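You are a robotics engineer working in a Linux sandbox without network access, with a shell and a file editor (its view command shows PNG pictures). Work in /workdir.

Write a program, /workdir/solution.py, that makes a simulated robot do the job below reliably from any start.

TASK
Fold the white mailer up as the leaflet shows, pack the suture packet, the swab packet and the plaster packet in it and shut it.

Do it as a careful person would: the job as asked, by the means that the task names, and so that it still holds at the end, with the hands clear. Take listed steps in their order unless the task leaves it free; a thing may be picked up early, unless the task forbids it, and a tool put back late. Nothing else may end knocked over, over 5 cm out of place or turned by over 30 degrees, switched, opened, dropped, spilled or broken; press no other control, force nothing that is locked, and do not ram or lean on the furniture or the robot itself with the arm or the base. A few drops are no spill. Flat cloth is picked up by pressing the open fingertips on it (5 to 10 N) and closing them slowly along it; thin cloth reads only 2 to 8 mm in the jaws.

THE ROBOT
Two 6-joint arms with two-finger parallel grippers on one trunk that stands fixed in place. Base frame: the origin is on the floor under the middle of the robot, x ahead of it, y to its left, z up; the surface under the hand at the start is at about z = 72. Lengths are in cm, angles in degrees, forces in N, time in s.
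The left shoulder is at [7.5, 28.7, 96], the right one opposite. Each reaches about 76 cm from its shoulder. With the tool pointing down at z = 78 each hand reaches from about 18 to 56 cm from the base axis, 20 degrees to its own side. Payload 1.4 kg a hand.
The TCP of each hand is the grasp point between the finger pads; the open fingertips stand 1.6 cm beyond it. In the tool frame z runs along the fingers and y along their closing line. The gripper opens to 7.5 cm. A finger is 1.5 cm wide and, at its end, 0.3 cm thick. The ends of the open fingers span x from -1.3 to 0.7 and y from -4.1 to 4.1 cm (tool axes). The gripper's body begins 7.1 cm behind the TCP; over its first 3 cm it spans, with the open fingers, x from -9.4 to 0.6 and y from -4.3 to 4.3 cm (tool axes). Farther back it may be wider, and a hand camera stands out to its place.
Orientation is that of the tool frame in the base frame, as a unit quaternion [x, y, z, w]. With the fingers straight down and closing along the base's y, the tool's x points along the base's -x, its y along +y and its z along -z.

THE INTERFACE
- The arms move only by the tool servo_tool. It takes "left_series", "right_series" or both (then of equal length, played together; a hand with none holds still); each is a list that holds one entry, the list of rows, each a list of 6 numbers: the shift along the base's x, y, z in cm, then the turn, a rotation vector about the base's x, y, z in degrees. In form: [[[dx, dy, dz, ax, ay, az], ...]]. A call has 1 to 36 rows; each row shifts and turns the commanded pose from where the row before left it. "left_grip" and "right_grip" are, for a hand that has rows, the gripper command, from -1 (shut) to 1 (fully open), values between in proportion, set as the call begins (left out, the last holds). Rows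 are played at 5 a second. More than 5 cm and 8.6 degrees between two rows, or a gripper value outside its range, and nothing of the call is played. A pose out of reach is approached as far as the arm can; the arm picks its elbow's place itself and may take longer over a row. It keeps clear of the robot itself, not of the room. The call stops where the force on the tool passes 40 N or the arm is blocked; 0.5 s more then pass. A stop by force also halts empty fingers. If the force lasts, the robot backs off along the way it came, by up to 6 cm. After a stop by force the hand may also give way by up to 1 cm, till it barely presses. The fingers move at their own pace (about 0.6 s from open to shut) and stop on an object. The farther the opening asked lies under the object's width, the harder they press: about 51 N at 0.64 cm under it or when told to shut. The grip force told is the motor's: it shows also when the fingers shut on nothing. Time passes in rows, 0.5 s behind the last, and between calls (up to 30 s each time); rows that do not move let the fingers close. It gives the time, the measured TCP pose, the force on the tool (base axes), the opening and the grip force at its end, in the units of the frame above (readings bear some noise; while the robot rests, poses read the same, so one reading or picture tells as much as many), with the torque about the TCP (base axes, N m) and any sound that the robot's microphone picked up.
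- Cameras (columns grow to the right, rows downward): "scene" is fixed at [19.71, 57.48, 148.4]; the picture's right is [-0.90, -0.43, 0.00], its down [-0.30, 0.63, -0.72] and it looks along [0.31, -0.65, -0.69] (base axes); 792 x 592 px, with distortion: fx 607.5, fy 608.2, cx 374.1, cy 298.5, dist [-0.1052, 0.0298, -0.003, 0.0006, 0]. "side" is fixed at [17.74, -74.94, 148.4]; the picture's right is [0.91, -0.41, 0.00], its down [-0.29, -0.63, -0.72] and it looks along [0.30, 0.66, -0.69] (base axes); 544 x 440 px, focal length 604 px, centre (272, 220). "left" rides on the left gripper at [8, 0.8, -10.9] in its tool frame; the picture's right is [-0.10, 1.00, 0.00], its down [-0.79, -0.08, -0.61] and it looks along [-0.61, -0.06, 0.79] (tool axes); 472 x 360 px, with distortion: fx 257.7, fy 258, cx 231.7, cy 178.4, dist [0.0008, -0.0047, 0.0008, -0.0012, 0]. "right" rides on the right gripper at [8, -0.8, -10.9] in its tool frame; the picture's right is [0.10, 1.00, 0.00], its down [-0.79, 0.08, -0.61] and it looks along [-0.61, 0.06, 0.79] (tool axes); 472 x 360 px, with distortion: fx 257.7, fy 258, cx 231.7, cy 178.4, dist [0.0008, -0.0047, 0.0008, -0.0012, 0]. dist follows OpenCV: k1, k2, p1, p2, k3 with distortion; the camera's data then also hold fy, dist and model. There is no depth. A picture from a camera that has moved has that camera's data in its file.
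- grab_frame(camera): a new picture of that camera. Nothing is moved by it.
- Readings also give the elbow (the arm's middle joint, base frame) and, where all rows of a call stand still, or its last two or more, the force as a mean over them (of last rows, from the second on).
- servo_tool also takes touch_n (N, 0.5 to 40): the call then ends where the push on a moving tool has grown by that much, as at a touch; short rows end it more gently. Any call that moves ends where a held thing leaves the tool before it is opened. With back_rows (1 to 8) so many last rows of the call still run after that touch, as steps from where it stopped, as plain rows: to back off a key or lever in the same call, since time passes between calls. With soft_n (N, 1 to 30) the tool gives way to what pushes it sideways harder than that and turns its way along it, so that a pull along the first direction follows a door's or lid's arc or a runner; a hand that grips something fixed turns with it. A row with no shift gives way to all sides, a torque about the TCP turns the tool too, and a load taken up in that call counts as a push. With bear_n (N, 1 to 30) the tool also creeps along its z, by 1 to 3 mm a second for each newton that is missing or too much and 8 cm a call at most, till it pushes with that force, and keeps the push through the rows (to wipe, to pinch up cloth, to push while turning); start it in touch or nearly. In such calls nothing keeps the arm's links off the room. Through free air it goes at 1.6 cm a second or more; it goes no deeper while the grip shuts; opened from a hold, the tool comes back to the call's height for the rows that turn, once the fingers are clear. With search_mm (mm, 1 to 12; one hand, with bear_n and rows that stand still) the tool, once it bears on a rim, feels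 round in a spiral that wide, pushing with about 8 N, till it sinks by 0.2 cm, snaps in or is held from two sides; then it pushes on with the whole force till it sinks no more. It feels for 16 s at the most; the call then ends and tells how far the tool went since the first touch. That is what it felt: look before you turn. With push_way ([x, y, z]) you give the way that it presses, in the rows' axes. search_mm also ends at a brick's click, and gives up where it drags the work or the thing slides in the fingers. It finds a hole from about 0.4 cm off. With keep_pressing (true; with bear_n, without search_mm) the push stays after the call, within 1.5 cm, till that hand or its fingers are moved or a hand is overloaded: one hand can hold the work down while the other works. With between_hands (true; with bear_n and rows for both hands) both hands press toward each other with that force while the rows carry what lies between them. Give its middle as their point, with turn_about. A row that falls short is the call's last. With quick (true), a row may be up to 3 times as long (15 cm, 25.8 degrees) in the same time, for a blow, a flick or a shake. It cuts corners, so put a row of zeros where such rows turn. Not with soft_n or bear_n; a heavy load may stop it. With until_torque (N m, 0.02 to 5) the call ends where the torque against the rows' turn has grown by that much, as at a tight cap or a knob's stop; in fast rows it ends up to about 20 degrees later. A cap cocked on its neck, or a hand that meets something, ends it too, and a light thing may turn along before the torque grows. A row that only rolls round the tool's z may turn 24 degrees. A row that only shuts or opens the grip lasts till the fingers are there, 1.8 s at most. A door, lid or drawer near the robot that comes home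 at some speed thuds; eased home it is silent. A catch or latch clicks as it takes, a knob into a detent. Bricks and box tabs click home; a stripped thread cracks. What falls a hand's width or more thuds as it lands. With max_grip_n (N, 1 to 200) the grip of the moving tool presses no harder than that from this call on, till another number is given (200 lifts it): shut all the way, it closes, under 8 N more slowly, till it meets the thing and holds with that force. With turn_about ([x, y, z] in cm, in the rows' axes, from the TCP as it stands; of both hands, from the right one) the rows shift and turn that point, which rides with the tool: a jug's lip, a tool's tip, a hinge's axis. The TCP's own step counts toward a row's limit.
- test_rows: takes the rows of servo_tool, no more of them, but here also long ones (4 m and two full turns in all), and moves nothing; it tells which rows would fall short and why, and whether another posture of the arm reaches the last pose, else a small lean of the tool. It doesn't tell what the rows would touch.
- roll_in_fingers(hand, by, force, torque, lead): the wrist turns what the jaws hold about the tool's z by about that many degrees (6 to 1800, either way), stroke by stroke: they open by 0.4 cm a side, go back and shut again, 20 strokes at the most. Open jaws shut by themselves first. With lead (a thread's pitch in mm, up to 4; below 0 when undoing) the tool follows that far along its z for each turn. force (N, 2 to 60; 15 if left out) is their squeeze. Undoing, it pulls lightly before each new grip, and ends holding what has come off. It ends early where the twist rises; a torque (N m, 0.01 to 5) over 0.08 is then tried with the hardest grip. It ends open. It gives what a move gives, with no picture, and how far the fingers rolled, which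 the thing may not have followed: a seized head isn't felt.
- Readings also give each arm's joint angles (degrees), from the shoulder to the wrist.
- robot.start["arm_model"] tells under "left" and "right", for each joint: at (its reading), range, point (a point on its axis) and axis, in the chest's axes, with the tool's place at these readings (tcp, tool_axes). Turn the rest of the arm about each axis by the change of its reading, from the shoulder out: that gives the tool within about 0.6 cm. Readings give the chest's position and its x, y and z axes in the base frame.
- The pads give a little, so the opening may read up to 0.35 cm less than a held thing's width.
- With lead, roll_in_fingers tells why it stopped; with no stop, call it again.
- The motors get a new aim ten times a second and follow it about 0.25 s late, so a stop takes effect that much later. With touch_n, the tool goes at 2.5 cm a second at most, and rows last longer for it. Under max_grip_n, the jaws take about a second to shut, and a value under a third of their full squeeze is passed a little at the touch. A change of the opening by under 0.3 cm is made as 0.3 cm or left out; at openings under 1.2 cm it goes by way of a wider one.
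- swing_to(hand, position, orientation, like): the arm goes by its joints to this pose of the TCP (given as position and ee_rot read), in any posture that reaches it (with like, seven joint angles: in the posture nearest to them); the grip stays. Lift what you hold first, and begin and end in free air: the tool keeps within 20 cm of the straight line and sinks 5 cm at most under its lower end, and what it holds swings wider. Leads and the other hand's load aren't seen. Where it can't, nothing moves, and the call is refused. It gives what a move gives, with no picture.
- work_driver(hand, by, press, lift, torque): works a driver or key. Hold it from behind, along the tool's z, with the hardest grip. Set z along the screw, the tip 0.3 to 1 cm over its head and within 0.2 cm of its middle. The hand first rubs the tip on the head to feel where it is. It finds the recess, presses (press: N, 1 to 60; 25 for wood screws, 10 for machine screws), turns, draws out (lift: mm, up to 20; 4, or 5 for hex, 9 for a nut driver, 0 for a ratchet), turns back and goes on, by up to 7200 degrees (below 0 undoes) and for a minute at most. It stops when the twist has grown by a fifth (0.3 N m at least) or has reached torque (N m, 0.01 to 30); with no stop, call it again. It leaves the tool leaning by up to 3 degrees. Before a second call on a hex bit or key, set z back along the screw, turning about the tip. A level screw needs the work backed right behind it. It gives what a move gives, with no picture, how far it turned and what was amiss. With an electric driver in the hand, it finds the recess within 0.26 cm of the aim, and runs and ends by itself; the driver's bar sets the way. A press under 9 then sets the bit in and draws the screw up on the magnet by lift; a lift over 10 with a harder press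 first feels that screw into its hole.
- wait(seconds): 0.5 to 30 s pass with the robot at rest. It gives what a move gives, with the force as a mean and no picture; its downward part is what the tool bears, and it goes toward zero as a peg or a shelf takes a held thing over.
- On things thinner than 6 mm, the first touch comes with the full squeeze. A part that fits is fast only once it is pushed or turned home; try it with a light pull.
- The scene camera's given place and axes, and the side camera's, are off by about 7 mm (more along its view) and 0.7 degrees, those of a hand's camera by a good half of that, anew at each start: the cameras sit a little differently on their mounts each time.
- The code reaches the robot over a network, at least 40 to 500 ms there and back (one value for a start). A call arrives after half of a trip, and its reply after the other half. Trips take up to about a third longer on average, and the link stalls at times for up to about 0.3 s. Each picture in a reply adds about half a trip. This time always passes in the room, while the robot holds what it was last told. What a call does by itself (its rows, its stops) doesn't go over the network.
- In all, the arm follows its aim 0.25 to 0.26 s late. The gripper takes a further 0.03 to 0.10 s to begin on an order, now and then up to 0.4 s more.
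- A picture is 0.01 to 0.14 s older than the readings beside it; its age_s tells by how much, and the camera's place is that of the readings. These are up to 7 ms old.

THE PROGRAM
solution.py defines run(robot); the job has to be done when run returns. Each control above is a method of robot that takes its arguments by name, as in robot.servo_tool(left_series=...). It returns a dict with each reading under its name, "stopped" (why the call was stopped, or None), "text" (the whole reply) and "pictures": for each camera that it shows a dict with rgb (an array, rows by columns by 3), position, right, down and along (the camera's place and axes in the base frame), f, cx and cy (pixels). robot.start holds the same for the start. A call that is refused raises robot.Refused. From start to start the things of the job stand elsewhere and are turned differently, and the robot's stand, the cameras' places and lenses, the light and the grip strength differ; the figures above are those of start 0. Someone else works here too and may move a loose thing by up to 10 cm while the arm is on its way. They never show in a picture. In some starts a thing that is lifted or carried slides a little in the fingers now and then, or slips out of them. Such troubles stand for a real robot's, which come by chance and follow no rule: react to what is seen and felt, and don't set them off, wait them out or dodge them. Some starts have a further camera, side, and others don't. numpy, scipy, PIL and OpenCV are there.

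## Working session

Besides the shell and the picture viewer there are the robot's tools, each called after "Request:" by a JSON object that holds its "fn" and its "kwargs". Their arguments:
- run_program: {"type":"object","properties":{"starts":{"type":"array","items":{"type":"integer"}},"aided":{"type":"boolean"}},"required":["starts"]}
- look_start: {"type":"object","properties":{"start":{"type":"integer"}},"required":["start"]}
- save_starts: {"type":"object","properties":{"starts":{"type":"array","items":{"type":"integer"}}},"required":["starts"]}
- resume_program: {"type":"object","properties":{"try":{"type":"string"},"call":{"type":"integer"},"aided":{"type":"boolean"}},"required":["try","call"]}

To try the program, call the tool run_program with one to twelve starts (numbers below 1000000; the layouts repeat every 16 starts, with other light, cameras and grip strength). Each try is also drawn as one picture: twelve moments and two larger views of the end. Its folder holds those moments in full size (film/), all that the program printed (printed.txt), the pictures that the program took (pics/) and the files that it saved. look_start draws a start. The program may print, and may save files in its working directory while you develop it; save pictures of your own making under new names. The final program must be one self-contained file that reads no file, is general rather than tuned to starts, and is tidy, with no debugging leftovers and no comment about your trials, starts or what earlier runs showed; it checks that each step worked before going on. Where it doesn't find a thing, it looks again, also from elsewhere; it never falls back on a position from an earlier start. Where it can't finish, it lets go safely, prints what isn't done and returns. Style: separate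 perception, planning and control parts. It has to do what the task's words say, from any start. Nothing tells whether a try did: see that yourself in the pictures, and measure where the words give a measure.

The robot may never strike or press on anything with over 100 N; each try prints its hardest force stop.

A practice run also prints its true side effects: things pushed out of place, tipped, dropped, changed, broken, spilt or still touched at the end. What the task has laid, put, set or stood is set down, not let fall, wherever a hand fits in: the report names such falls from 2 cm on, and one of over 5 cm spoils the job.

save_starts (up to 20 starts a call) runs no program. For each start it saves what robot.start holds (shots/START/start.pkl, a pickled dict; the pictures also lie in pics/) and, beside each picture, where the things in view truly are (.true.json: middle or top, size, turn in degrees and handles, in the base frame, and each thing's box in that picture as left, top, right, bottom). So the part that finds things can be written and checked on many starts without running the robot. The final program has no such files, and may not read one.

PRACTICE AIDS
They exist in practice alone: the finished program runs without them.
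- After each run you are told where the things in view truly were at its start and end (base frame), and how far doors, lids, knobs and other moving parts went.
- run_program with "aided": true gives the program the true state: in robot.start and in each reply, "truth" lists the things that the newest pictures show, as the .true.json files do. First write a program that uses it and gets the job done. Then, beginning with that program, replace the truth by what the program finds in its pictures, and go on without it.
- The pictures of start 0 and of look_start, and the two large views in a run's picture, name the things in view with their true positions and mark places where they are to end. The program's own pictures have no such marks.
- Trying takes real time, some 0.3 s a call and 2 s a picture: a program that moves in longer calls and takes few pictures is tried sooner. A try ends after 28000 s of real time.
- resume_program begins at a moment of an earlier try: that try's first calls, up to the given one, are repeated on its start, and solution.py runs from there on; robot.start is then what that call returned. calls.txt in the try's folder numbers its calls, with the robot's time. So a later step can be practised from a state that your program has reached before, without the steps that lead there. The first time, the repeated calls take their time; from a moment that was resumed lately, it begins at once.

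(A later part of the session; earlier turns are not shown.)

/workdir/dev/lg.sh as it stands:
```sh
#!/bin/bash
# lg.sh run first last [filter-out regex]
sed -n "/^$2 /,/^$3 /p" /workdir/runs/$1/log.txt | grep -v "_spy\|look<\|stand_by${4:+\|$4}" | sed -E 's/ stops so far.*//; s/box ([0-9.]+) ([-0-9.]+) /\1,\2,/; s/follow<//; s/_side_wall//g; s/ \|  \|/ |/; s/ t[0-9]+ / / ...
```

```bash
cd /workdir; sed -n 134,282p runs/056_start88/log.txt | cut -c1-260 | awk 'NR<45 || NR>115'; cat src/20_arm.py
```

```text
117 MARK laying the mailer straight
118 t302 swing<make_room_for box 40.3 -14.1 15 |  | l [ 2.5 48.1 24.3] F[0 1 2] op7.5
119 t306 swing<pinch_fold box 40.3 -14.1 15 |  | r [-8.2 -5.7  8.3] F[-1  0 -2] op7.5
120 t311 follow<approach box 40.3 -14.1 15 |  | r [-4.5 -5.6  1.7] F[ 0  0 -2] op7.5
121 t314 follow<pinch_fold box 40.3 -14.1 15 |  | r [-4.9 -5.1  0.1] F[  1   0 -28] op7.5
122 t317 follow<pinch_fold box 40.3 -14.0 15 |  | r [-5.2 -5.   0.1] F[  0   3 -19] op6.4 g9
123 t323 follow<pinch_fold box 40.0 -14.2 14 | front=123 | r [-5.2 -5.1  0.8] F[ -1   1 -13] op0.7
124 t324 follow<pinch_fold box 39.9 -14.2 14 | front=107 | r [-5.  -5.1  0.7] F[ 7  0 -6] op2.6
125 t326 follow<pinch_fold box 40.0 -14.2 14 | front=76 | r [-5.3 -5.   0.6] F[-4  1 -1] op4.7
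126 t328 follow<pinch_fold box 40.2 -14.2 13 | front=65 | r [-4.9 -4.9  0.4] F[-3  1  0] op6.7
127 t331 follow<pinch_fold box 40.3 -14.2 13 |  | r [-3.9 -5.   9.5] F[ 0 -1  2] op7.5
128 t335 swing<stand_by box 40.3 -14.2 13 |  | r [-5.  19.8 18. ] F[1 1 3] op7.5
129 t339 swing<stand_by box 40.3 -14.2 13 |  | l [-1.1 22.1 17.9] F[ 0  0 -1] op7.5 | r [-4.8 19.8 18.1] F[0 0 3] op7.5
130 t0 look<survey box 40.3 -14.2 13 | 
131 t0 look<survey box 40.3 -14.2 13 | 
131 SEEN 2v 1.2s 0.81/823 d 0.04 0.09 0.3  
131 MARK laying the mailer straight
132 t346 swing<make_room_for box 40.3 -14.2 13 |  | r [-14.3  16.   24.2] F[-4 -2 -1] op7.5
133 t350 swing<slide box 40.3 -14.2 13 |  | l [-6.2  4.8 12.7] F[ 1 -8  1] op5.0 left hand out of reach, approached as far as the arm can:row 14 (row 14: the arm would meet the other arm; short by 1.7 cm and 3.0 degrees)
133 TROUBLE a hand fell short in row 14 (row 14: the arm would meet the other arm; short by 1.7 cm and 3.0 degrees)
134 t352 follow<back_off box 40.3 -14.2 13 |  | l [-5.   6.  12.4] F[0 8 0] op7.5
135 t354 follow<back_off box 40.3 -14.2 13 |  | l [-6.4  5.7 17.1] F[ 0 -5  2] op7.5
136 t355 follow<back_off box 40.3 -14.2 13 |  | l [-6.5  5.8 17.1] F[ 0 -4  2] op7.5
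137 t359 swing<stand_by box 40.3 -14.2 13 |  | r [-4.8 19.9 17.7] F[4 3 0] op7.5
138 t363 swing<stand_by box 40.3 -14.2 13 |  | l [ 0.3 22.6 18.9] F[-3  3 -1] op7.5
139 t0 look<survey box 40.3 -14.2 13 | 
140 t0 look<survey box 40.3 -14.2 13 | 
140 SEEN 2v 1.8s 0.82/829 d 0.08 0.03 0.3  
140 MARK laying the mailer straight
141 t371 swing<make_room_for box 40.3 -14.2 13 |  | r [-14.3  15.9  24.2] F[-4 -2 -1] op7.5
142 t375 swing<slide box 40.3 -14.2 13 |  | l [-6.3  4.7 12.7] F[ 1 -8  0] op5.0 left hand out of reach, approached as far as the arm can:row 14 (row 14: the arm would meet the other arm; short by 0.8 cm and 1.0 degrees)
142 TROUBLE a hand fell short in row 14 (row 14: the arm would meet the other arm; short by 0.8 cm and 1.0 degrees)
143 t376 follow<back_off box 40.3 -14.2 13 |  | l [-5.1  5.9 12.7] F[-1  7  0] op7.5
144 t379 follow<back_off box 40.3 -14.2 13 |  | l [-6.5  5.9 16.2] F[ 0 -5  1] op7.5
145 t380 follow<back_off box 40.3 -14.2 13 |  | l [-6.6  5.9 16.4] F[ 0 -5  2] op7.5
146 t384 swing<stand_by box 40.3 -14.2 13 |  | r [-4.8 20.1 17.8] F[3 3 1] op7.5
147 t389 swing<stand_by box 40.3 -14.2 13 |  | l [ 0.3 22.6 19. ] F[-2  3 -1] op7.5
148 t0 look<survey box 40.3 -14.2 13 | 
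149 t0 look<survey box 40.3 -14.2 13 | 
149 SEEN 2v 1.8s 0.82/823 d 0.12 0.03 0.3  
149 MARK laying the mailer straight
150 t396 swing<make_room_for box 40.3 -14.2 13 |  | r [-14.4  15.9  24.2] F[-3 -2 -1] op7.5
151 t400 swing<slide box 40.3 -14.2 13 |  | l [-6.3  4.7 12.7] F[ 0 -8  2] op5.0 left hand out of reach, approached as far as the arm can:row 14 (row 14: the arm would meet the other arm; short by 0.6 cm and 1.0 degrees)
151 TROUBLE a hand fell short in row 14 (row 14: the arm would meet the other arm; short by 0.6 cm and 1.0 degrees)
205 TROUBLE a hand fell short in row 14 (row 14: the arm would meet the other arm; short by 0.8 cm and 1.0 degrees)
206 t553 follow<back_off box 40.3 -14.2 13 |  | l [-5.1  6.1 12.8] F[-1  7  0] op7.5
207 t555 follow<back_off box 40.3 -14.2 13 |  | l [-6.6  6.  16.6] F[ 1 -4  1] op7.5
208 t556 follow<back_off box 40.3 -14.2 13 |  | l [-6.6  6.1 16.6] F[ 0 -3  1] op7.5
209 t560 swing<stand_by box 40.3 -14.2 13 |  | r [-4.8 20.2 17.8] F[3 2 1] op7.5
210 t565 swing<stand_by box 40.3 -14.2 13 |  | l [ 0.2 22.6 19. ] F[-3  4  0] op7.5
211 t0 look<survey box 40.3 -14.2 13 | 
212 t0 look<survey box 40.3 -14.2 13 | 
212 SEEN 2v 1.9s 0.81/830 d 0.08 0.01 0.3  
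212 MARK laying the mailer straight
213 t572 swing<make_room_for box 40.3 -14.2 13 |  | r [-14.4  16.   24.2] F[-3 -2 -1] op7.5
214 t577 swing<slide box 40.3 -14.2 13 |  | l [-6.5  4.7 12.6] F[ 1 -6  0] op5.0
215 t579 follow<approach box 40.3 -14.2 13 |  | l [-6.6  4.4  4.5] F[ 1  0 -2] op5.0
216 t583 grip<slide box 41.0 -14.0 13 |  | l [-7.2  4.6  4.1] F[ 0 -2 -1] op0.3 g27
217 t589 follow<slide box 36.3 -0.4 0 |  | l [-7.3  4.7  3.9] F[ 2  3 -4] op0.3 g27
218 t592 grip<slide box 36.4 -0.4 0 |  | l [-7.5  4.6  3.9] F[0 0 0] op5.0
219 t594 follow<slide box 36.4 -0.4 0 |  | l [-7.2  4.4 12.1] F[1 0 2] op5.0
220 t600 swing<stand_by box 36.4 -0.4 0 |  | l [-3.  21.7 18. ] F[-3  1 -2] op7.5 | r [-3.5 20.6 18.1] F[-4  0  0] op7.5
221 t0 look<survey box 36.4 -0.4 0 | 
222 t0 look<survey box 36.4 -0.4 0 | 
222 SEEN 2v 0.4s 0.91/812 d -0.15 0.07 -0.3  
223 t606 swing<pinch_fold box 36.4 -0.4 0 |  | l [ 0.3 19.8  7.9] F[ 3 -1  0] op7.5
224 t610 follow<approach box 36.4 -0.4 0 |  | l [-0.1 15.9  1.9] F[ 0  0 -2] op7.5
225 t614 follow<pinch_fold box 36.4 -0.4 0 |  | l [-0.8 15.9  0. ] F[ -1   2 -26] op7.5
226 t617 follow<pinch_fold box 36.3 0.0 0 |  | l [-0.7 15.8  0.1] F[ -3   1 -19] op6.6 g9
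227 t621 follow<pinch_fold box 36.3 -0.4 0 | Lin=51 | l [-0.6 16.8  0.5] F[  0  -5 -15] op5.7 g8
228 t623 follow<pinch_fold box 36.3 -0.4 0 | Lin=22 | l [-0.6 16.6  0.4] F[-3  3 -3] op7.5
229 t625 follow<pinch_fold box 36.2 -0.7 1 |  | l [-0.6 16.5  0.3] F[-3  2  0] op7.5
230 t626 follow<pinch_fold box 36.2 -0.8 1 |  | l [-0.3 15.9  0.4] F[-2  3  1] op7.5
231 t629 follow<pinch_fold box 36.2 -0.8 1 |  | l [-0.2 15.2  9.4] F[0 1 2] op7.5
232 t633 swing<stand_by box 36.2 -0.8 1 |  | l [-2.4 21.5 18.2] F[-3  2 -1] op7.5
233 t0 look<survey box 36.2 -0.8 1 | 
233 SEEN 1v 0.3s 0.90/427 d -0.11 0.18 -0.3  
233 MARK creasing an inner wall
# ======================================================================================
# The arms: kinematics, and how the true pose differs from the one that is read
# ======================================================================================

JOINTS = [0, 1, 3, 4, 5, 6]                                     # of the seven that are listed
STIFFNESS = np.array([75, 80, 72, 13, 11, 9.0])                 # N m per rad
FRICTION_LAG = np.array([0.35, 1.16, 0.85, 0.77, 0.68, 0.7])    # reading behind the command
BACKLASH = np.array([0.17, 0.08, 0.03, 0.04, 0.11, 0.09])       # link behind the reading
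SAG = np.array([0, 0.02, 0, 0.3, 1.3, 0.4])                     # reading off the command, deg per N m
FLEX = np.array([0, 0.04, -0.03, 0.5, 1.15, 0])                 # link off the reading, deg per N m
COMPLIANCE = np.degrees(1 / STIFFNESS) + FLEX                   # link off the command, deg per N m of a push
# Spread of what calibration finds: joint zeros, camera mount (shift, turn), arm foot (shift, turn).
CALIBRATION_SPREAD = np.repeat([0.8, 2.5, 0.3, 0.35, 1.2, 0.8], 3)
# Sections of a finger, from its end up: z, least and greatest x, and thickness, in the tool frame.
FINGER = ((1.6, -0.85, 0.25, 0.24), (0, -2.2, 0.3, 0.6), (-2.7, -4.5, 0.45, 1.5), (-5.2, -9.2, 0.6, 2.35),
          (-7.1, -9.4, 0.6, 2.35))
HAND_CORNERS = np.array([(x, y, z) for x, y, z in ((9, 1.5, -10), (9.5, 1.5, -13), (-9.4, 6, -6), (0.6, 6, -6))
                         for y in (-y, y)])
BEAM_CORNER = 16, 87    # x and z of its upper front edge


def hand_shapes(opening):
    """Convex pieces of the fingers and the gripper's body, in the tool frame."""
    pieces = [[(x, way * (opening / 2 + y), z) for z, *xs, thickness in pair for x in xs for y in (0, thickness)]
              for way in (1, -1) for pair in zip(FINGER, FINGER[1:])]
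    return np.array([*pieces, [(x, y, z) for x in (-9.4, 0.6) for y in (-4.3, 4.3) for z in (-7.1, -10)]])


class Arm:
    def __init__(self, start, side):
        model = start["arm_model"][SIDE_NAME[side]]
        chest, axes = np.array(start["chest position"]), np.array(start["chest axes"])
        self.home = np.array(model["at"])[JOINTS]
        self.limits = np.array(model["range"], float)[JOINTS].T
        self.limits[0, 2] = 20      # the elbow stays short of where the arm is stretched
        self.points = np.array(model["point"])[JOINTS] @ axes + chest
        self.axes = unit(np.array(model["axis"])[JOINTS] @ axes)
        self.tcp = np.array(model["tcp"]) @ axes + chest
        self.tool = Rotation.from_matrix((np.array(model["tool_axes"]) @ axes).T).as_matrix()
        self.errors = np.zeros(len(CALIBRATION_SPREAD))

    def chain(self, q):
        """TCP, tool axes, and a point and the direction of each joint's axis."""
        turn, shift, points, axes = np.eye(3), np.zeros(3), [], []
        for point, axis, angle in zip(self.points, self.axes, q - self.home):
            points.append(turn @ point + shift)
            axes.append(turn @ axis)
            turn = turn @ rotation(axis * angle)
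            shift = points[-1] - turn @ point
        return turn @ self.tcp + shift, turn @ self.tool, np.array(points), np.array(axes)

    def pose(self, q):
        return self.chain(q)[:2]

    def solve(self, point, turn, q, at, limits):
        """Joint angles near q that bring the hand's point `at` to a pose; None if it is out of reach.

        Where a joint is at the end of its range, the hand may lean a little off the wanted turn.
        """
        low, high = limits + [[2], [-2]]
        for lever in (15, 1.5):
            for _ in range(25):
                tcp, tool, points, axes = self.chain(q)
                reached, twist = tcp + tool @ at, rotvec_of(turn @ tool.T)
                error = np.r_[point - reached, lever * np.radians(twist)]
                if np.linalg.norm(error) < 0.01:
                    return q
                jacobian = np.vstack([np.cross(axes, reached - points).T, lever * axes.T])
                for _ in range(2):
                    step = np.degrees(jacobian.T @ np.linalg.solve(jacobian @ jacobian.T + 0.3 * np.eye(6), error))
                    jacobian[:, (q <= low) & (step < 0) | (q >= high) & (step > 0)] = 0
                q = np.clip(q + step * min(1, 25 / (np.abs(step).max() + 1e-9)), low, high)
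                if np.abs(step).max() < 0.003:
                    break
        return q if np.linalg.norm(point - reached) < 0.2 and np.linalg.norm(twist) < 12 else None

    def torques(self, q, point, force):
        """What each joint bears when a force acts on the hand at a point."""
        _, _, points, axes = self.chain(q)
        return np.cross(axes, point - points) @ force / 100

    def weight_torques(self, q):
        tcp, tool, points, axes = self.chain(q)
        masses = ((1, 1.0, (points[1] + points[2]) / 2), (2, 1.1, (points[2] + points[3]) / 2),
                  (3, 0.5, 0.8 * points[3] + 0.2 * tcp), (5, 0.8, tcp + tool @ [-3, 0, -12]))
        return sum(np.cross(axes, middle - points)[:, 2] * (np.arange(6) <= link) * -0.0981 * mass
                   for link, mass, middle in masses)

    def joint_errors(self, q, moving):
        return self.errors[:6] + FLEX * self.weight_torques(q) - BACKLASH * moving

    def true_pose(self, q, moving):
        """Where the TCP truly is at these readings; `moving` tells each joint's last direction."""
        tcp, tool = self.pose(q + self.joint_errors(q, moving))
        foot, tilt = self.points[0], rotation(self.errors[15:])
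        return foot + self.errors[12:15] + tilt @ (tcp - foot), tilt @ tool

    def readings_for(self, point, turn, q, at):
        """Readings near q at which the hand's point `at` truly has this pose, backlash aside."""
        foot, tilt = self.points[0], rotation(self.errors[15:])
        errors = self.joint_errors(q, 0)
        found = self.solve(foot + tilt.T @ (point - foot - self.errors[12:15]), tilt.T @ turn, q + errors, at,
                           self.limits + errors)
        return None if found is None else found - errors

    def shortfall(self, goal, spare=1.2):
        """By how much the hand has to lean off a waypoint to get there with some reach to spare; inf if it can't."""
        point = goal.point + spare * unit(goal.point - self.points[1])
        q = self.solve(point, goal.turn, self.home, goal.at, self.limits + [[4], [-4]])
        return np.inf if q is None or self.near_trunk(q) else np.linalg.norm(rotvec_of(goal.turn @ self.pose(q)[1].T))

    def has_room_to_press(self, goal):
        """A hard push takes the command well beyond the hand, both outward and toward the trunk."""
        nearer = replace(goal, point=goal.point - [2.5, 0, 0])
        return self.shortfall(goal, 3.5) < self.shortfall(goal) + 1 and np.isfinite(self.shortfall(nearer))

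    def reaches(self, *waypoints, slack=1):
        return all(self.shortfall(goal) < slack for goal in waypoints)

    def near_trunk(self, q):
        """How far the hand is too near to the beam that carries the arms."""
        tcp, tool = self.pose(q)
        x, _, z = (tcp + HAND_CORNERS @ tool.T).T
        return max(np.minimum(BEAM_CORNER[0] - x, BEAM_CORNER[1] - z).max() + 3, 0)

    def clear_of_trunk(self, q):
        tcp, tool = self.pose(q)
        found = self.solve(tcp + [self.near_trunk(q), 0, 0], tool, q, np.zeros(3), self.limits)
        return q if found is None else found

    def true_camera(self, view):
        """Place and axes (rows) of the hand's camera when it took this view."""
        tcp, tool = view.read_pose
        true_tcp, true_tool = self.true_pose(view.joints, view.moving)
        offset = tool.T @ (view.read_position - tcp) + self.errors[6:9]
        return true_tcp + true_tool @ offset, view.read_axes @ tool @ (true_tool @ rotation(self.errors[9:12])).T

    def calibrate(self, sightings):
        """Fits the arm's errors to (view, found camera place, found axes, covariance) of several views."""
        for _ in range(4):
            normal, right = np.diag(CALIBRATION_SPREAD ** -2), -self.errors / CALIBRATION_SPREAD ** 2
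            misfits = []
            for view, position, axes, covariance in sightings:
                expected, expected_axes = self.true_camera(view)
                misfit = np.r_[position - expected, rotvec_of(axes.T @ expected_axes)]
                _, tool, points, joint_axes = self.chain(view.joints)
                by_joints = np.vstack([np.radians(np.cross(joint_axes, expected - points).T), joint_axes.T])
                by_foot = np.eye(6)
                by_foot[:3, 3:] = -np.radians(cross_matrix(expected - points[0]))
                jacobian = np.hstack([by_joints, np.kron(np.eye(2), tool), by_foot])
                weight = np.linalg.inv(covariance + 0.1 ** 2 * by_joints @ by_joints.T + 0.03 ** 2 * np.eye(6))
                misfits.append(np.sqrt(misfit @ weight @ misfit / 6))
                if self.errors.any():
                    weight = weight / (1 + (misfits[-1] / 3) ** 2)
                normal += jacobian.T @ weight @ jacobian
                right += jacobian.T @ weight @ misfit
            self.errors = self.errors + np.linalg.solve(normal, right)
        return np.array(misfits)
```

```bash
cd /workdir; W=170 dev/lg.sh 056_start88 436 479 'swing'; grep -n "MARK lock\|TROUBLE\|MARK pack" runs/056_start82/log.txt | cut -c1-120
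```

```text
436 press_ridge 41.5,0.2,-2 | Ltop=20 Lin=101 | l [-1.5 9.7 3.7] F[2 -1 -14] op3.3 g5
437 press_ridge 41.5,0.2,-2 | Lout=86 Ltop=74 Lin=60 | l [-2.2 9.6 2.9] F[1 -2 -25] op3.4 g12
438 press_ridge 41.5,0.2,-2 | Lout=88 Ltop=88 | l [-1.9 9.6 3.4] F[2 -2 -21] op2.9 g12
439 press_ridge 41.5,0.2,-2 | front=88 Ltop=98 | l [-1.9 9.6 3.6] F[1 -1 -19] op2.4 g12
440 press_ridge 41.5,0.2,-2 | l [-1.3 9.8 3.7] F[2 -3 -6] op2.3 g8
441 press_ridge 41.5,0.2,-2 | Ltop=75 Lin=70 | l [-2. 9.8 2.6] F[0 0 2] op3.2
442 seat 41.5,0.2,-2 | Ltop=80 Lin=77 | l [-1. 8.2 2. ] F[2 -3 -2] op3.2
443 stroke 41.6,0.2,-2 | Lin=89 | l [-1.2 8.6 1.9] F[1 1 -3] op2.0 g4 STOP 2 held thing left the tool; the commanded pose is now the measured one
444 stroke 41.6,0.2,-2 | r [-1.4 3.5 0.5] F[2 -2 -22] op0.0
445 stroke 41.6,0.2,-2 | l [-1.2 8.7 2. ] F[-2 1 -2] op2.0 g4
446 stroke 41.6,0.2,-2 | Ltop=72 Lin=101 | l [-1.2 8.9 1.9] F[1 0 -4] op1.5 g6 STOP 2 held thing left the tool; the commanded pose is now the measured one
447 stroke 41.6,0.2,-2 | r [-1.4 3.6 0.5] F[2 -2 -22] op0.0
448 stroke 41.6,0.2,-2 | l [-1.1 8.9 2. ] F[-2 2 1] op1.5 g5
449 grip<stroke 41.6,0.2,-2 | Lin=108 | l [-1.2 9.2 1.9] F[1 0 -3] op0.9 g18 STOP 1 force on the tool passed its limit at 40 N (the readings are from after the stop); the
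450 back_off 41.6,0.2,-2 | Ltop=76 Lin=103 | l [-1.1 9.3 2. ] F[1 0 0] op3.4
451 back_off 41.6,0.2,-2 | l [-2.9 9.4 5.5] F[-3 1 1] op3.4
452 back_off 41.6,0.2,-2 | l [-2.7 9.3 14.2] F[0 0 2] op3.4
454 unpin 41.6,0.2,-2 | r [-1.4 3.6 12.5] F[0 1 2] op0.0
455 TROUBLE stopped in row 1 force on the tool passed its limit at 40 N (the readings are from after the stop); the commanded pose is now the measured one
459 SEEN 2v 1.1s 0.77/638 d -0.02 -0.10 -0.1 
459 MARK locking a side wall
461 approach 41.6,0.2,-2 | r [-1.2 3.7 1.8] F[-1 -1 -1] op0.0
462 pin 41.6,0.2,-2 | r [-1.1 3.7 0.4] F[1 -3 -22] op0.0
464 approach 41.6,0.2,-2 | l [-1.5 11.9 5.8] F[1 -1 -2] op3.2
465 roll 41.6,0.2,-2 | Lout=90 | l [-1.3 9.8 5.1] F[4 -5 -2] op3.2
466 press_ridge 41.6,0.2,-2 | Ltop=82 Lin=98 | l [-1.9 9.7 3.2] F[2 -2 -12] op3.3 g7 heard:click, click
467 press_ridge 41.6,0.2,-2 | Ltop=95 Lin=85 | l [-2.5 9.5 2.6] F[4 -2 -30] op3.5 g14
468 press_ridge 41.6,0.2,-2 | l [-1.8 9.8 3.1] F[2 -3 -3] op3.3 g3
469 press_ridge 41.6,0.2,-2 | l [-1.9 9.9 2.5] F[0 -1 3] op3.2
470 seat 41.6,0.2,-2 | l [-1.3 8.1 1.9] F[2 -3 0] op3.2
471 seat 41.6,0.2,-2 | l [-1.4 8.6 2.9] F[-2 2 2] op3.5
472 seat 41.6,0.2,-2 | l [-1.3 8.5 3. ] F[1 0 0] op5.5
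473 seat 41.6,0.2,-2 | l [-1.3 8.4 3. ] F[0 -2 1] op7.5
474 seat 41.6,0.2,-2 | back=89 | l [-1.2 13.9 14.2] F[-3 2 2] op7.5
476 unpin 41.6,0.2,-2 | r [-0.8 3.6 12.7] F[1 0 2] op0.0
265:230 MARK locking a side wall
336:294 MARK locking a side wall
378:333 TROUBLE stopped in row 2 (right hand): the force on the tool passed its limit at 40 N (the readings are from aft
384:337 MARK locking a side wall
413:364 MARK packing the suture packet
433:382 MARK packing the swab packet
455:402 MARK packing the plaster packet
```

```bash
cd /workdir; grep -n "^44[3-9] \|^450 " runs/056_start88/log.txt | cut -c1-420; echo; grep -n "^32[2-9] \|^33[0-3] " runs/056_start82/log.txt | cut -c1-420; grep -n "" runs/056_start88/calls.txt | sed -n 445,453p | cut -c1-400
```

```text
520:443 t1314 follow<stroke_side_wall box 41.6 0.2 -2 | Lin=89 | l [-1.2  8.6  1.9] F[ 1  1 -3] op2.0 g4 stopped:stopped in row 2 (left hand): the held thing left the tool; the commanded pose is now the measured one
521:444 t1316 follow<stroke_side_wall box 41.6 0.2 -2 |  | r [-1.4  3.5  0.5] F[  2  -2 -22] op0.0
522:445 t1317 follow<stroke_side_wall box 41.6 0.2 -2 |  | l [-1.2  8.7  2. ] F[-2  1 -2] op2.0 g4
523:446 t1319 follow<stroke_side_wall box 41.6 0.2 -2 | Ltop=72 Lin=101 | l [-1.2  8.9  1.9] F[ 1  0 -4] op1.5 g6 stopped:stopped in row 2 (left hand): the held thing left the tool; the commanded pose is now the measured one
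524:447 t1321 follow<stroke_side_wall box 41.6 0.2 -2 |  | r [-1.4  3.6  0.5] F[  2  -2 -22] op0.0
525:448 t1322 follow<stroke_side_wall box 41.6 0.2 -2 |  | l [-1.1  8.9  2. ] F[-2  2  1] op1.5 g5
526:449 t1323 grip<stroke_side_wall box 41.6 0.2 -2 | Lin=108 | l [-1.2  9.2  1.9] F[ 1  0 -3] op0.9 g18 stopped:stopped in row 1 (right hand): the force on the tool passed its limit at 40 N (the readings are from after the stop); the commanded pose is now the measured one stops so far:1, the hardest at 40 N
527:450 t1325 follow<back_off box 41.6 0.2 -2 | Ltop=76 Lin=103 | l [-1.1  9.3  2. ] F[1 0 0] op3.4 stops so far:1, the hardest at 40 N

366:322 t783 follow<press_ridge box 41.7 -0.0 -2 |  | r [-1.3  3.9  0.3] F[  2  -3 -22] op0.0
367:323 t784 follow<press_ridge box 41.7 -0.0 -2 |  | l [-1.5  9.5  3.6] F[ 1 -1 -7] op2.4 g25
368:324 t786 follow<press_ridge box 41.7 -0.0 -2 | Ltop=73 Lin=70 | l [-1.7  9.5  2.8] F[ 0 -1  0] op3.2
369:325 t788 follow<seat_side_wall box 41.7 -0.0 -2 | Ltop=80 Lin=76 | l [-1.   7.8  2. ] F[ 2 -3 -3] op3.2
370:326 t789 follow<stroke_side_wall box 41.7 -0.0 -2 | Ltop=77 Lin=93 | l [-1.1  8.4  1.9] F[-1  2 -2] op1.9 g4
371:327 t790 follow<stroke_side_wall box 41.8 -0.0 -2 | Ltop=70 Lin=104 | l [-1.2  8.6  1.9] F[ 0 -1  0] op1.4 g5 stopped:stopped in row 2 (right hand): the force on the tool passed its limit at 40 N (the readings are from after the stop); the commanded pose is now the measured one stops so far:1, the hardest at 40 N
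372:328 t791 follow<back_off box 41.8 -0.0 -2 | Ltop=73 Lin=88 | l [-1.2  8.6  2. ] F[ 1 -1  1] op3.9 stops so far:1, the hardest at 40 N
373:329 t793 follow<back_off box 41.7 0.2 -1 | Lout=83 Ltop=62 Lin=64 | l [-2.5  8.2  5.5] F[-3  2  1] op3.9 stops so far:1, the hardest at 40 N
374:330 t795 follow<back_off box 41.6 0.1 -1 | Lfe=84 Ltop=55 Lin=55 | l [-2.5  8.5 14.1] F[0 0 2] op3.9 stops so far:1, the hardest at 40 N
375:331 t799 swing<stand_by box 41.6 0.1 -1 | Lbe=84 | l [-2.4 20.7 18. ] F[0 0 2] op7.5 stops so far:1, the hardest at 40 N
376:332 t801 follow<unpin box 41.6 0.1 -1 |  | r [-1.2  4.1 12.5] F[ 0 -1  2] op0.0 stops so far:1, the hardest at 40 N
377:333 t804 swing<stand_by box 41.6 0.1 -1 | Lout=50 | r [-0.9 23.8 20.6] F[0 0 2] op7.5 stops so far:1, the hardest at 40 N
378:333 TROUBLE stopped in row 2 (right hand): the force on the tool passed its limit at 40 N (the readings are from after the stop); the commanded pose is now the measured one
445:445 1316.8 s servo_tool
446:446 1319.1 s servo_tool
447:447 1320.7 s servo_tool
448:448 1322.0 s servo_tool
449:449 1323.3 s servo_tool
450:450 1324.8 s servo_tool
451:451 1327.0 s servo_tool
452:452 1329.3 s servo_tool
453:453 1333.4 s servo_tool
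```

```bash
cd /workdir; grep -h "passed its limit" runs/05[0-6]_*/log.txt | grep -v TROUBLE | cut -c1-200 | sed -E 's/box [-0-9. ]+//' | head -30; ls -d runs/05[0-6]_* | wc -l; W=170 dev/lg.sh 056_start83 0 9999 'swing' | grep -n "MARK\|TROUBLE" | head -50
```

```text
291 t752 follow<seat_side_wall | Rtop=80 Rin=100 | r [-1.   8.9  0.9] F[ 1  0 -4] op0.9 g10 stopped:stopped in row 7 (right hand): the force on the tool passed its limit at 40 N (the 
110 t274 follow<pinch_fold |  | r [-6.4 -5.3  0.6] F[-5  0 -2] op4.4 stopped:stopped in row 5 (right hand): the force on the tool passed its limit at 40 N (the readings are from aft
123 t273 follow<pinch_fold |  | l [-3.9  5.7  0.7] F[0 1 0] op7.5 stopped:stopped in row 8 (left hand): the force on the tool passed its limit at 40 N (the readings are from after th
361 t946 follow<roll_side_wall | Ltop=60 | l [-1.7  9.3  4.1] F[  3  -2 -11] op3.1 g50 stopped:stopped in row 6 (left hand): the force on the tool passed its limit at 42 N (the readings
435 t1186 follow<roll_side_wall |  | l [-1.9  9.2  4.1] F[ 3 -3 -9] op3.1 g53 stopped:stopped in row 6 (left hand): the force on the tool passed its limit at 42 N (the readings are from
286 t816 follow<stroke_side_wall | Rtop=3 Rin=16 | r [-1.2  8.4  5.9] F[ 2 -1 -5] op1.9 g2 stopped:stopped in row 2 (right hand): the force on the tool passed its limit at 40 N (the rea
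385 t1076 grip<squeeze | Lin=108 | l [-1.1  9.2  1.8] F[ 1 -1  0] op0.9 g21 stopped:stopped in row 1 (right hand): the force on the tool passed its limit at 40 N (the readings are from
249 t727 follow<draw T51 | Lfe=76 Lbe=36 Ltop=-7 Lin=2 | l [ 6.5 11.8  1.6] F[ 1 -2  0] op5.7 g51 stopped:stopped in row 3 (left hand): the force on the tool passed its limit at 40 N 
335 t1027 follow<stroke_side_wall |  | r [-0.7  9.   6.3] F[ 3 -2 -9] op0.7 g8 stopped:stopped in row 4 (right hand): the force on the tool passed its limit at 48 N (the readings are f
248 t719 follow<stroke_side_wall | Rin=13 | r [-0.7  8.8  6.2] F[ 4 -2 -5] op1.4 g8 stopped:stopped in row 2 (right hand): the force on the tool passed its limit at 40 N (the readings a
422 t1164 follow<back_off |  | l [-2.   9.8  0.5] F[0 1 0] op2.4 stopped:stopped in row 2 (left hand): the force on the tool passed its limit at 40 N (the readings are from after the s
178 t418 follow<pinch_fold |  | l [ 4.4 11.   0.6] F[ 1  0 -3] op7.4 stopped:stopped in row 10 (left hand): the force on the tool passed its limit at 40 N (the readings are from after t
342 t866 follow<stroke_side_wall |  | r [-0.7  9.2  6.4] F[ 2  0 -7] op0.6 stopped:stopped in row 5 (right hand): the force on the tool passed its limit at 46 N (the readings are from 
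504 t1216 follow<stroke_side_wall | Rtop=70 Rin=109 | r [-1.1  9.   2.1] F[1 0 0] op1.5 stopped:stopped in row 2 (left hand): the force on the tool passed its limit at 40 N (the readi
636 t1533 follow<back_off |  | l [-1.6  9.6  0.6] F[-1  0 -2] op2.4 stopped:stopped in row 2 (left hand): the force on the tool passed its limit at 41 N (the readings are from after the
271 t678 follow<stroke_side_wall | Rin=11 | r [-0.4  8.9  6.5] F[ 2 -1 -5] op1.2 g6 stopped:stopped in row 1 (right hand): the force on the tool passed its limit at 40 N (the readings
344 t831 follow<press_ridge | Rout=61 | r [-3.5 12.7  1.1] F[ 2 -3 -5] op3.1 stopped:stopped in row 10 (right hand): the force on the tool passed its limit at 40 N (the readings are fr
519 t1205 follow<stroke_side_wall | Lfe=72 Lbe=70 Rin=96 | r [-1.1  9.1  0.9] F[ 0  1 -5] op1.0 g2 stopped:stopped in row 6 (right hand): the force on the tool passed its limit at 40 N
329 t917 follow<stroke_side_wall | Lfe=81 | r [-0.3  9.   6.8] F[ 3 -1 -9] op0.6 g1 stopped:stopped in row 5 (right hand): the force on the tool passed its limit at 44 N (the readings 
83 t191 send<follow |  | r [-3.9 -5.2  1.5] F[-2 -1 -2] op7.5 stopped:stopped in row 3 (right hand): the force on the tool passed its limit at 40 N (the readings are from after the
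94 t225 send<follow |  | r [-3.4 -5.3 -0.4] F[5 0 0] op7.5 stopped:stopped in row 10 (right hand): the force on the tool passed its limit at 40 N (the readings are from after the s
105 t259 send<follow |  | r [-5.1 -5.1  0.8] F[ 5 -1  0] op7.5 stopped:stopped in row 7 (right hand): the force on the tool passed its limit at 40 N (the readings are from after th
116 t294 send<follow |  | r [-3.  -5.3 -0. ] F[5 0 0] op7.5 stopped:stopped in row 9 (right hand): the force on the tool passed its limit at 40 N (the readings are from after the s
125 t291 send<follow | front=107 | r [-5.6  5.9  0.9] F[ 1  0 -1] op1.1 g2 stopped:stopped in row 1 (right hand): the force on the tool passed its limit at 40 N (the readings are fr
628 t1459 follow<stroke_side_wall | Rtop=56 | r [-1.1  9.3  0.7] F[ 2 -1 -4] op2.0 stopped:stopped in row 2 (right hand): the force on the tool passed its limit at 40 N (the readings 
823 t1928 follow<seat_side_wall | Lwing=-4 Rtop=54 | r [-1.7  9.3  0.7] F[ 1  1 -2] op2.8 stopped:stopped in row 2 (right hand): the force on the tool passed its limit at 40 N (the re
98 t187 follow<pinch_fold |  | r [-4.6  5.7  0.5] F[ 2  1 -4] op6.5 g3 stopped:stopped in row 5 (right hand): the force on the tool passed its limit at 40 N (the readings are from a
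524 t1374 follow<lower_lid |  | r [-2.  11.2  1.5] F[ 1 -2 -2] op1.2 stopped:stopped in row 3 (right hand): the force on the tool passed its limit at 40 N (the readings are from after t
327 t790 follow<stroke_side_wall | Ltop=70 Lin=104 | l [-1.2  8.6  1.9] F[ 0 -1  0] op1.4 g5 stopped:stopped in row 2 (right hand): the force on the tool passed its limit at 40 N (the
449 t1323 grip<stroke_side_wall | Lin=108 | l [-1.2  9.2  1.9] F[ 1  0 -3] op0.9 g18 stopped:stopped in row 1 (right hand): the force on the tool passed its limit at 40 N (the readings
62
1:0 MARK finding the blank
6:54 MARK creasing an inner wall
7:54 MARK laying the mailer straight
17:68 MARK laying the mailer straight
27:82 MARK laying the mailer straight
46:105 MARK laying the mailer straight
62:126 MARK creasing an inner wall
72:137 MARK creasing an inner wall
82:148 MARK raising the back wall
103:175 MARK folding the ears in
104:175 MARK laying the mailer straight
125:206 MARK folding the ears in
139:226 MARK locking a side wall
140:226 MARK raising a side wall
190:291 MARK locking a side wall
191:291 MARK raising a side wall
296:405 MARK locking a side wall
312:425 MARK packing the suture packet
325:443 MARK packing the swab packet
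338:461 MARK packing the plaster packet
351:479 MARK shutting the lid
352:479 MARK folding a wing in
365:497 MARK folding a wing in
378:515 MARK folding the tuck flap
416:563 MARK end
```

```bash
cd /workdir; W=150 dev/lg.sh 056_start83 305 425 'swing\|approach' | head -110
```

```text
306 SEEN 2v 1.4s 0.80/694 d -0.12 -0.16 -0.3 
309 pin 42.5,0.7,-2 | r [-1.3 3.8 0.4] F[3 -2 -23] op0.0
312 roll 42.5,0.8,-2 | Lfe=84 Lout=46 | l [-1.8 15.1 6.7] F[-2 -2 3] op0.0
313 roll 42.5,0.8,-2 | Lfe=90 Lbe=90 Lout=90 Ltop=8 Lin=43 | l [-1.9 9.6 5.5] F[4 -9 -5] op3.2 g2
314 press_ridge 42.5,0.8,-2 | Ltop=13 Lin=109 | l [-1.6 9.5 3.5] F[3 -2 -14] op3.3 g7
315 press_ridge 42.5,0.8,-2 | Lin=118 | l [-2.2 9.2 3. ] F[6 -3 -31] op3.5 g15
316 press_ridge 42.5,0.8,-2 | Lout=87 Ltop=5 Lin=130 | l [-1.9 9.5 3.5] F[3 -6 -25] op2.8 g15
317 press_ridge 42.5,0.8,-2 | Lout=90 Ltop=0 Lin=141 | l [-1.8 9.4 3.8] F[1 -2 -22] op2.3 g13
318 press_ridge 42.5,0.8,-2 | Ltop=-4 Lin=147 | l [-1.4 9.4 4. ] F[2 0 -5] op2.0 g41 STOP 5 held thing left the tool; the commanded pose is now the me
319 press_ridge 42.5,0.8,-2 | r [-1.3 3.8 0.5] F[1 -1 -20] op0.0
320 press_ridge 42.5,0.8,-2 | l [-1.4 9.4 3.9] F[2 -2 -10] op2.0 g40
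321 press_ridge 42.5,0.8,-2 | Ltop=6 Lin=135 | l [-1.6 9.6 2.7] F[-1 -1 0] op3.2
322 seat 42.5,0.8,-2 | Ltop=12 Lin=140 | l [-1. 7.9 2.2] F[3 -4 -4] op3.2 g2
323 stroke 42.5,0.8,-2 | Ltop=36 Lin=130 | l [-1. 8.5 2.1] F[1 1 -2] op2.0 g5 STOP 2 held thing left the tool; the commanded pose is now the measured 
324 stroke 42.5,0.8,-2 | r [-1.4 3.7 0.5] F[2 -3 -22] op0.0
325 stroke 42.5,0.8,-2 | l [-1. 8.6 2. ] F[-1 2 -2] op2.0 g4
326 stroke 42.5,0.8,-2 | Ltop=45 Lin=125 | l [-1. 8.7 2. ] F[0 1 0] op1.6 g2 STOP 2 held thing left the tool; the commanded pose is now the measured o
327 stroke 42.5,0.8,-2 | r [-1.3 3.7 0.5] F[4 -3 -23] op0.0
328 stroke 42.5,0.8,-2 | Ltop=48 | l [-1. 8.8 2. ] F[-2 2 0] op1.4 g4
329 grip<stroke 42.5,0.8,-2 | Ltop=58 Lin=122 | l [-1. 8.9 1.9] F[-4 2 1] op0.8 g46
330 stroke 42.5,0.8,-2 | Ltop=48 Lin=124 | l [-1.1 8.7 1.9] F[-2 1 0] op1.6
331 grip<stroke 42.5,0.8,-2 | Ltop=58 Lin=121 | l [-1.2 8.9 1.9] F[-3 0 0] op0.9 g23
332 stroke 42.5,0.8,-2 | Ltop=50 | l [-1.2 8.7 1.9] F[-3 1 2] op1.5
333 grip<stroke 42.5,0.8,-2 | Ltop=58 | l [-1.2 9. 1.9] F[-1 2 0] op0.9 g17
334 stroke 42.5,0.8,-2 | l [-1.5 9.2 0.9] F[-1 0 -21] op0.9 g19
335 stroke 42.5,0.8,-2 | Ltop=60 Lin=119 | l [-1.2 8.9 1. ] F[2 -1 -10] op0.9 g17
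336 stroke 42.5,0.8,-2 | Ltop=47 Lin=122 | l [-1.8 8.6 1.3] F[0 -1 3] op2.0
337 stroke 42.5,0.8,-2 | Ltop=51 | l [-1.8 8.8 1.3] F[-2 2 2] op1.5
338 grip<stroke 42.5,0.8,-2 | Ltop=58 | l [-1.8 9.1 1.3] F[-3 2 0] op0.9 g23
339 stroke 42.5,0.8,-2 | Ltop=53 | l [-1.8 8.8 1.4] F[-3 3 2] op1.5
340 grip<stroke 42.5,0.8,-2 | Ltop=59 | l [-1.7 9. 1.4] F[-3 2 0] op0.9 g17
341 stroke 42.5,0.8,-2 | Lin=119 | l [-2. 9.4 0.8] F[-1 2 -24] op0.9 g17
342 stroke 42.5,0.8,-2 | l [-1.7 9.1 1. ] F[2 0 -11] op0.9 g16
343 seat 42.5,0.8,-2 | Ltop=42 Lin=113 | l [-1.7 8.1 2.3] F[0 -1 3] op3.2
344 seat 42.5,0.8,-2 | Ltop=34 Lin=86 | l [-1.9 9.5 4.5] F[0 -3 -2] op3.2
345 press_ridge 42.5,0.8,-2 | Lout=87 Ltop=55 Lin=92 | l [-2.2 9.6 3.3] F[4 -3 -15] op3.3 g8
346 press_ridge 42.5,0.8,-2 | Ltop=68 Lin=79 | l [-2.8 9.5 2.8] F[5 -3 -32] op3.5 g17
347 press_ridge 42.5,0.8,-2 | Ltop=79 Lin=74 | l [-2.5 9.4 3.5] F[4 -4 -26] op2.9 g17
348 press_ridge 42.5,0.8,-2 | Ltop=92 | l [-2.5 9.4 3.7] F[3 -4 -24] op2.4 g24
349 press_ridge 42.5,0.8,-2 | l [-2.1 9.6 3.7] F[3 -4 -8] op2.3 g9
350 press_ridge 42.5,0.8,-2 | Ltop=57 Lin=90 | l [-2.3 9.7 2.3] F[0 1 1] op3.2
351 seat 42.6,0.8,-2 | Lin=100 | l [-1.3 8. 1.9] F[3 -3 -1] op3.2
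352 stroke 42.6,0.8,-2 | Lout=90 Ltop=62 Lin=109 | l [-1.5 8.8 1.4] F[-3 2 1] op1.8
353 stroke 42.6,0.8,-2 | l [-1.6 8.8 1.4] F[-2 4 1] op1.5
354 grip<stroke 42.6,0.8,-2 | Ltop=66 Lin=114 | l [-1.6 9.1 1.3] F[-2 2 -1] op0.9 g8
355 stroke 42.6,0.8,-2 | l [-1.7 9.2 1. ] F[1 0 -18] op0.9 g15
356 stroke 42.6,0.8,-2 | l [-1.6 9.1 1.1] F[1 0 -10] op0.9 g15
357 stroke 42.6,0.8,-2 | Ltop=63 Lin=106 | l [-1.8 8.6 1.3] F[0 -1 3] op2.0
358 stroke 42.6,0.8,-2 | Lin=109 | l [-1.9 8.9 1.5] F[-2 2 3] op1.5
359 grip<stroke 42.6,0.8,-2 | Ltop=67 Lin=113 | l [-1.9 9.1 1.5] F[-2 2 0] op0.9 g21
360 stroke 42.6,0.8,-2 | Lin=110 | l [-1.9 9. 1.5] F[-2 2 3] op1.5
361 grip<stroke 42.6,0.8,-2 | Lin=113 | l [-2. 9.1 1.5] F[-3 1 0] op0.8 g34
362 stroke 42.6,0.8,-2 | Lin=111 | l [-1.9 9.1 1.5] F[-2 2 2] op1.5
363 grip<stroke 42.6,0.8,-2 | Lin=114 | l [-1.9 9.1 1.5] F[-2 3 0] op0.9 g10
364 stroke 42.6,0.8,-2 | Lin=111 | l [-2.1 9.2 1. ] F[0 0 -22] op0.9 g15
365 stroke 42.6,0.8,-2 | Ltop=69 | l [-1.9 9.2 1. ] F[3 -1 -10] op0.9 g14
366 seat 42.6,0.8,-2 | Ltop=57 Lin=98 | l [-1.7 8.1 2.4] F[0 0 3] op3.2
367 seat 42.6,0.8,-2 | Ltop=50 Lin=85 | l [-1.9 9.5 4.6] F[-1 -2 -1] op3.2
368 press_ridge 42.6,0.8,-2 | Ltop=74 Lin=80 | l [-2.7 9.6 3.1] F[4 -3 -15] op3.4 g9
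369 press_ridge 42.6,0.8,-2 | Ltop=91 Lin=64 | l [-3.1 9.3 2.5] F[6 -6 -35] op3.6 g20
370 press_ridge 42.6,0.8,-2 | Ltop=98 Lin=58 | l [-2.9 9.4 3.3] F[3 -6 -27] op2.9 g19
371 press_ridge 42.6,0.8,-2 | Lin=63 | l [-3. 9.4 3.5] F[5 -7 -27] op2.4 g15
372 press_ridge 42.6,0.8,-2 | l [-2.5 9.6 3.7] F[4 -4 -9] op2.3 g11
373 press_ridge 42.6,0.8,-2 | Lout=87 Ltop=63 Lin=84 | l [-2.5 9.8 2.4] F[0 -1 3] op3.2
374 seat 42.6,0.8,-2 | Lin=95 | l [-1.4 8.1 1.9] F[2 -2 -2] op3.2
375 stroke 42.6,0.8,-2 | Lout=89 Ltop=67 Lin=104 | l [-1.5 8.7 1.7] F[-2 2 0] op1.8
376 stroke 42.6,0.8,-2 | l [-1.7 8.8 1.6] F[-3 4 0] op1.6
377 grip<stroke 42.6,0.8,-2 | Ltop=72 Lin=108 | l [-1.7 9. 1.6] F[-2 1 0] op0.9 g21
378 stroke 42.6,0.8,-2 | Ltop=69 | l [-1.7 9. 1.6] F[-2 2 2] op1.5
379 grip<stroke 42.6,0.8,-2 | Lin=111 | l [-1.7 9.1 1.5] F[-2 1 0] op0.9 g34
380 stroke 42.6,0.8,-2 | Lin=106 | l [-1.7 8.9 1.6] F[-2 3 1] op1.5
381 grip<stroke 42.6,0.8,-2 | Lin=111 | l [-1.7 9. 1.5] F[-3 2 0] op0.9 g9
382 stroke 42.6,0.8,-2 | Ltop=74 Lin=106 | l [-1.8 9.1 0.5] F[1 0 -19] op0.9 g31
383 stroke 42.6,0.8,-2 | l [-1.8 9.1 0.5] F[2 -2 -11] op0.9 g30
384 stroke 42.6,0.8,-2 | l [-1.7 8.7 1.5] F[0 -1 3] op2.0
385 stroke 42.6,0.8,-2 | l [-1.9 9.1 1.4] F[-2 3 2] op1.5
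386 grip<stroke 42.6,0.8,-2 | l [-2. 9.1 1.3] F[-2 2 0] op0.9 g33
387 stroke 42.6,0.8,-2 | l [-1.9 9.1 1.4] F[-3 2 2] op1.5
388 grip<stroke 42.6,0.8,-2 | l [-1.9 9.1 1.4] F[-3 2 0] op0.9 g32
389 stroke 42.6,0.8,-2 | l [-1.9 9.1 1.4] F[-2 2 2] op1.5
390 grip<stroke 42.6,0.8,-2 | l [-1.9 9.2 1.4] F[-2 1 0] op0.9 g33
391 stroke 42.6,0.8,-2 | l [-1.9 9.2 1.4] F[-1 1 1] op1.5
392 grip<stroke 42.6,0.8,-2 | l [-1.9 9.1 1.4] F[-3 1 0] op0.9 g33
393 stroke 42.6,0.8,-2 | l [-1.9 9.1 1.4] F[0 0 2] op1.5
394 grip<stroke 42.6,0.8,-2 | l [-1.9 9.1 1.4] F[-2 2 0] op0.9 g33
395 stroke 42.6,0.8,-2 | l [-2.3 9.6 0.8] F[2 -1 -28] op0.9 g33
396 stroke 42.6,0.8,-2 | l [-1.9 9.2 1.3] F[6 -2 -17] op0.9 g33
397 seat 42.6,0.8,-2 | l [-1.6 8.4 2.8] F[0 -1 2] op3.5
398 seat 42.6,0.8,-2 | l [-1.7 8.2 2.9] F[1 -2 1] op5.5
399 seat 42.6,0.8,-2 | l [-1.7 8.2 2.9] F[0 -2 0] op7.5
400 seat 42.6,0.8,-2 | l [-1.9 13.8 14.4] F[-3 2 0] op7.5
402 unpin 42.6,0.8,-2 | r [-1.3 3.8 12.6] F[1 0 1] op0.0
405 SEEN 2v 1.4s 0.75/620 d -0.02 -0.23 -0.3 
405 MARK locking a side wall
408 pin 42.6,0.8,-2 | r [-1.2 3.8 0.5] F[2 -1 -20] op0.0
411 roll 42.6,0.8,-2 | l [-1.1 9.6 5.1] F[2 -7 -4] op3.2 g1
412 press_ridge 42.6,0.8,-2 | front=89 Ltop=81 Lin=99 | l [-1.6 9.5 3.2] F[5 -3 -15] op3.3 g8 heard:click, click
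413 press_ridge 42.6,0.8,-2 | Ltop=95 Lin=86 | l [-2.1 9.3 2.8] F[5 -4 -30] op3.4 g14
414 press_ridge 42.6,0.8,-2 | l [-1.6 9.6 3.1] F[1 -2 -2] op3.2 g3
415 press_ridge 42.6,0.8,-2 | l [-2.2 9.8 2.2] F[1 -1 3] op3.2
416 seat 42.6,0.8,-2 | l [-1.2 8. 1.5] F[2 -2 -1] op3.2
417 seat 42.6,0.8,-2 | l [-1.5 8.4 2.5] F[-2 2 2] op3.5
418 seat 42.6,0.8,-2 | l [-1.5 8.4 2.6] F[0 -1 1] op5.5
419 seat 42.6,0.8,-2 | l [-1.5 8.4 2.6] F[0 -1 1] op7.5
420 seat 42.6,0.8,-2 | l [-1.5 13.8 13.8] F[-3 3 0] op7.5
422 unpin 42.6,0.8,-2 | r [-1.2 3.8 12.5] F[0 -1 2] op0.0
```

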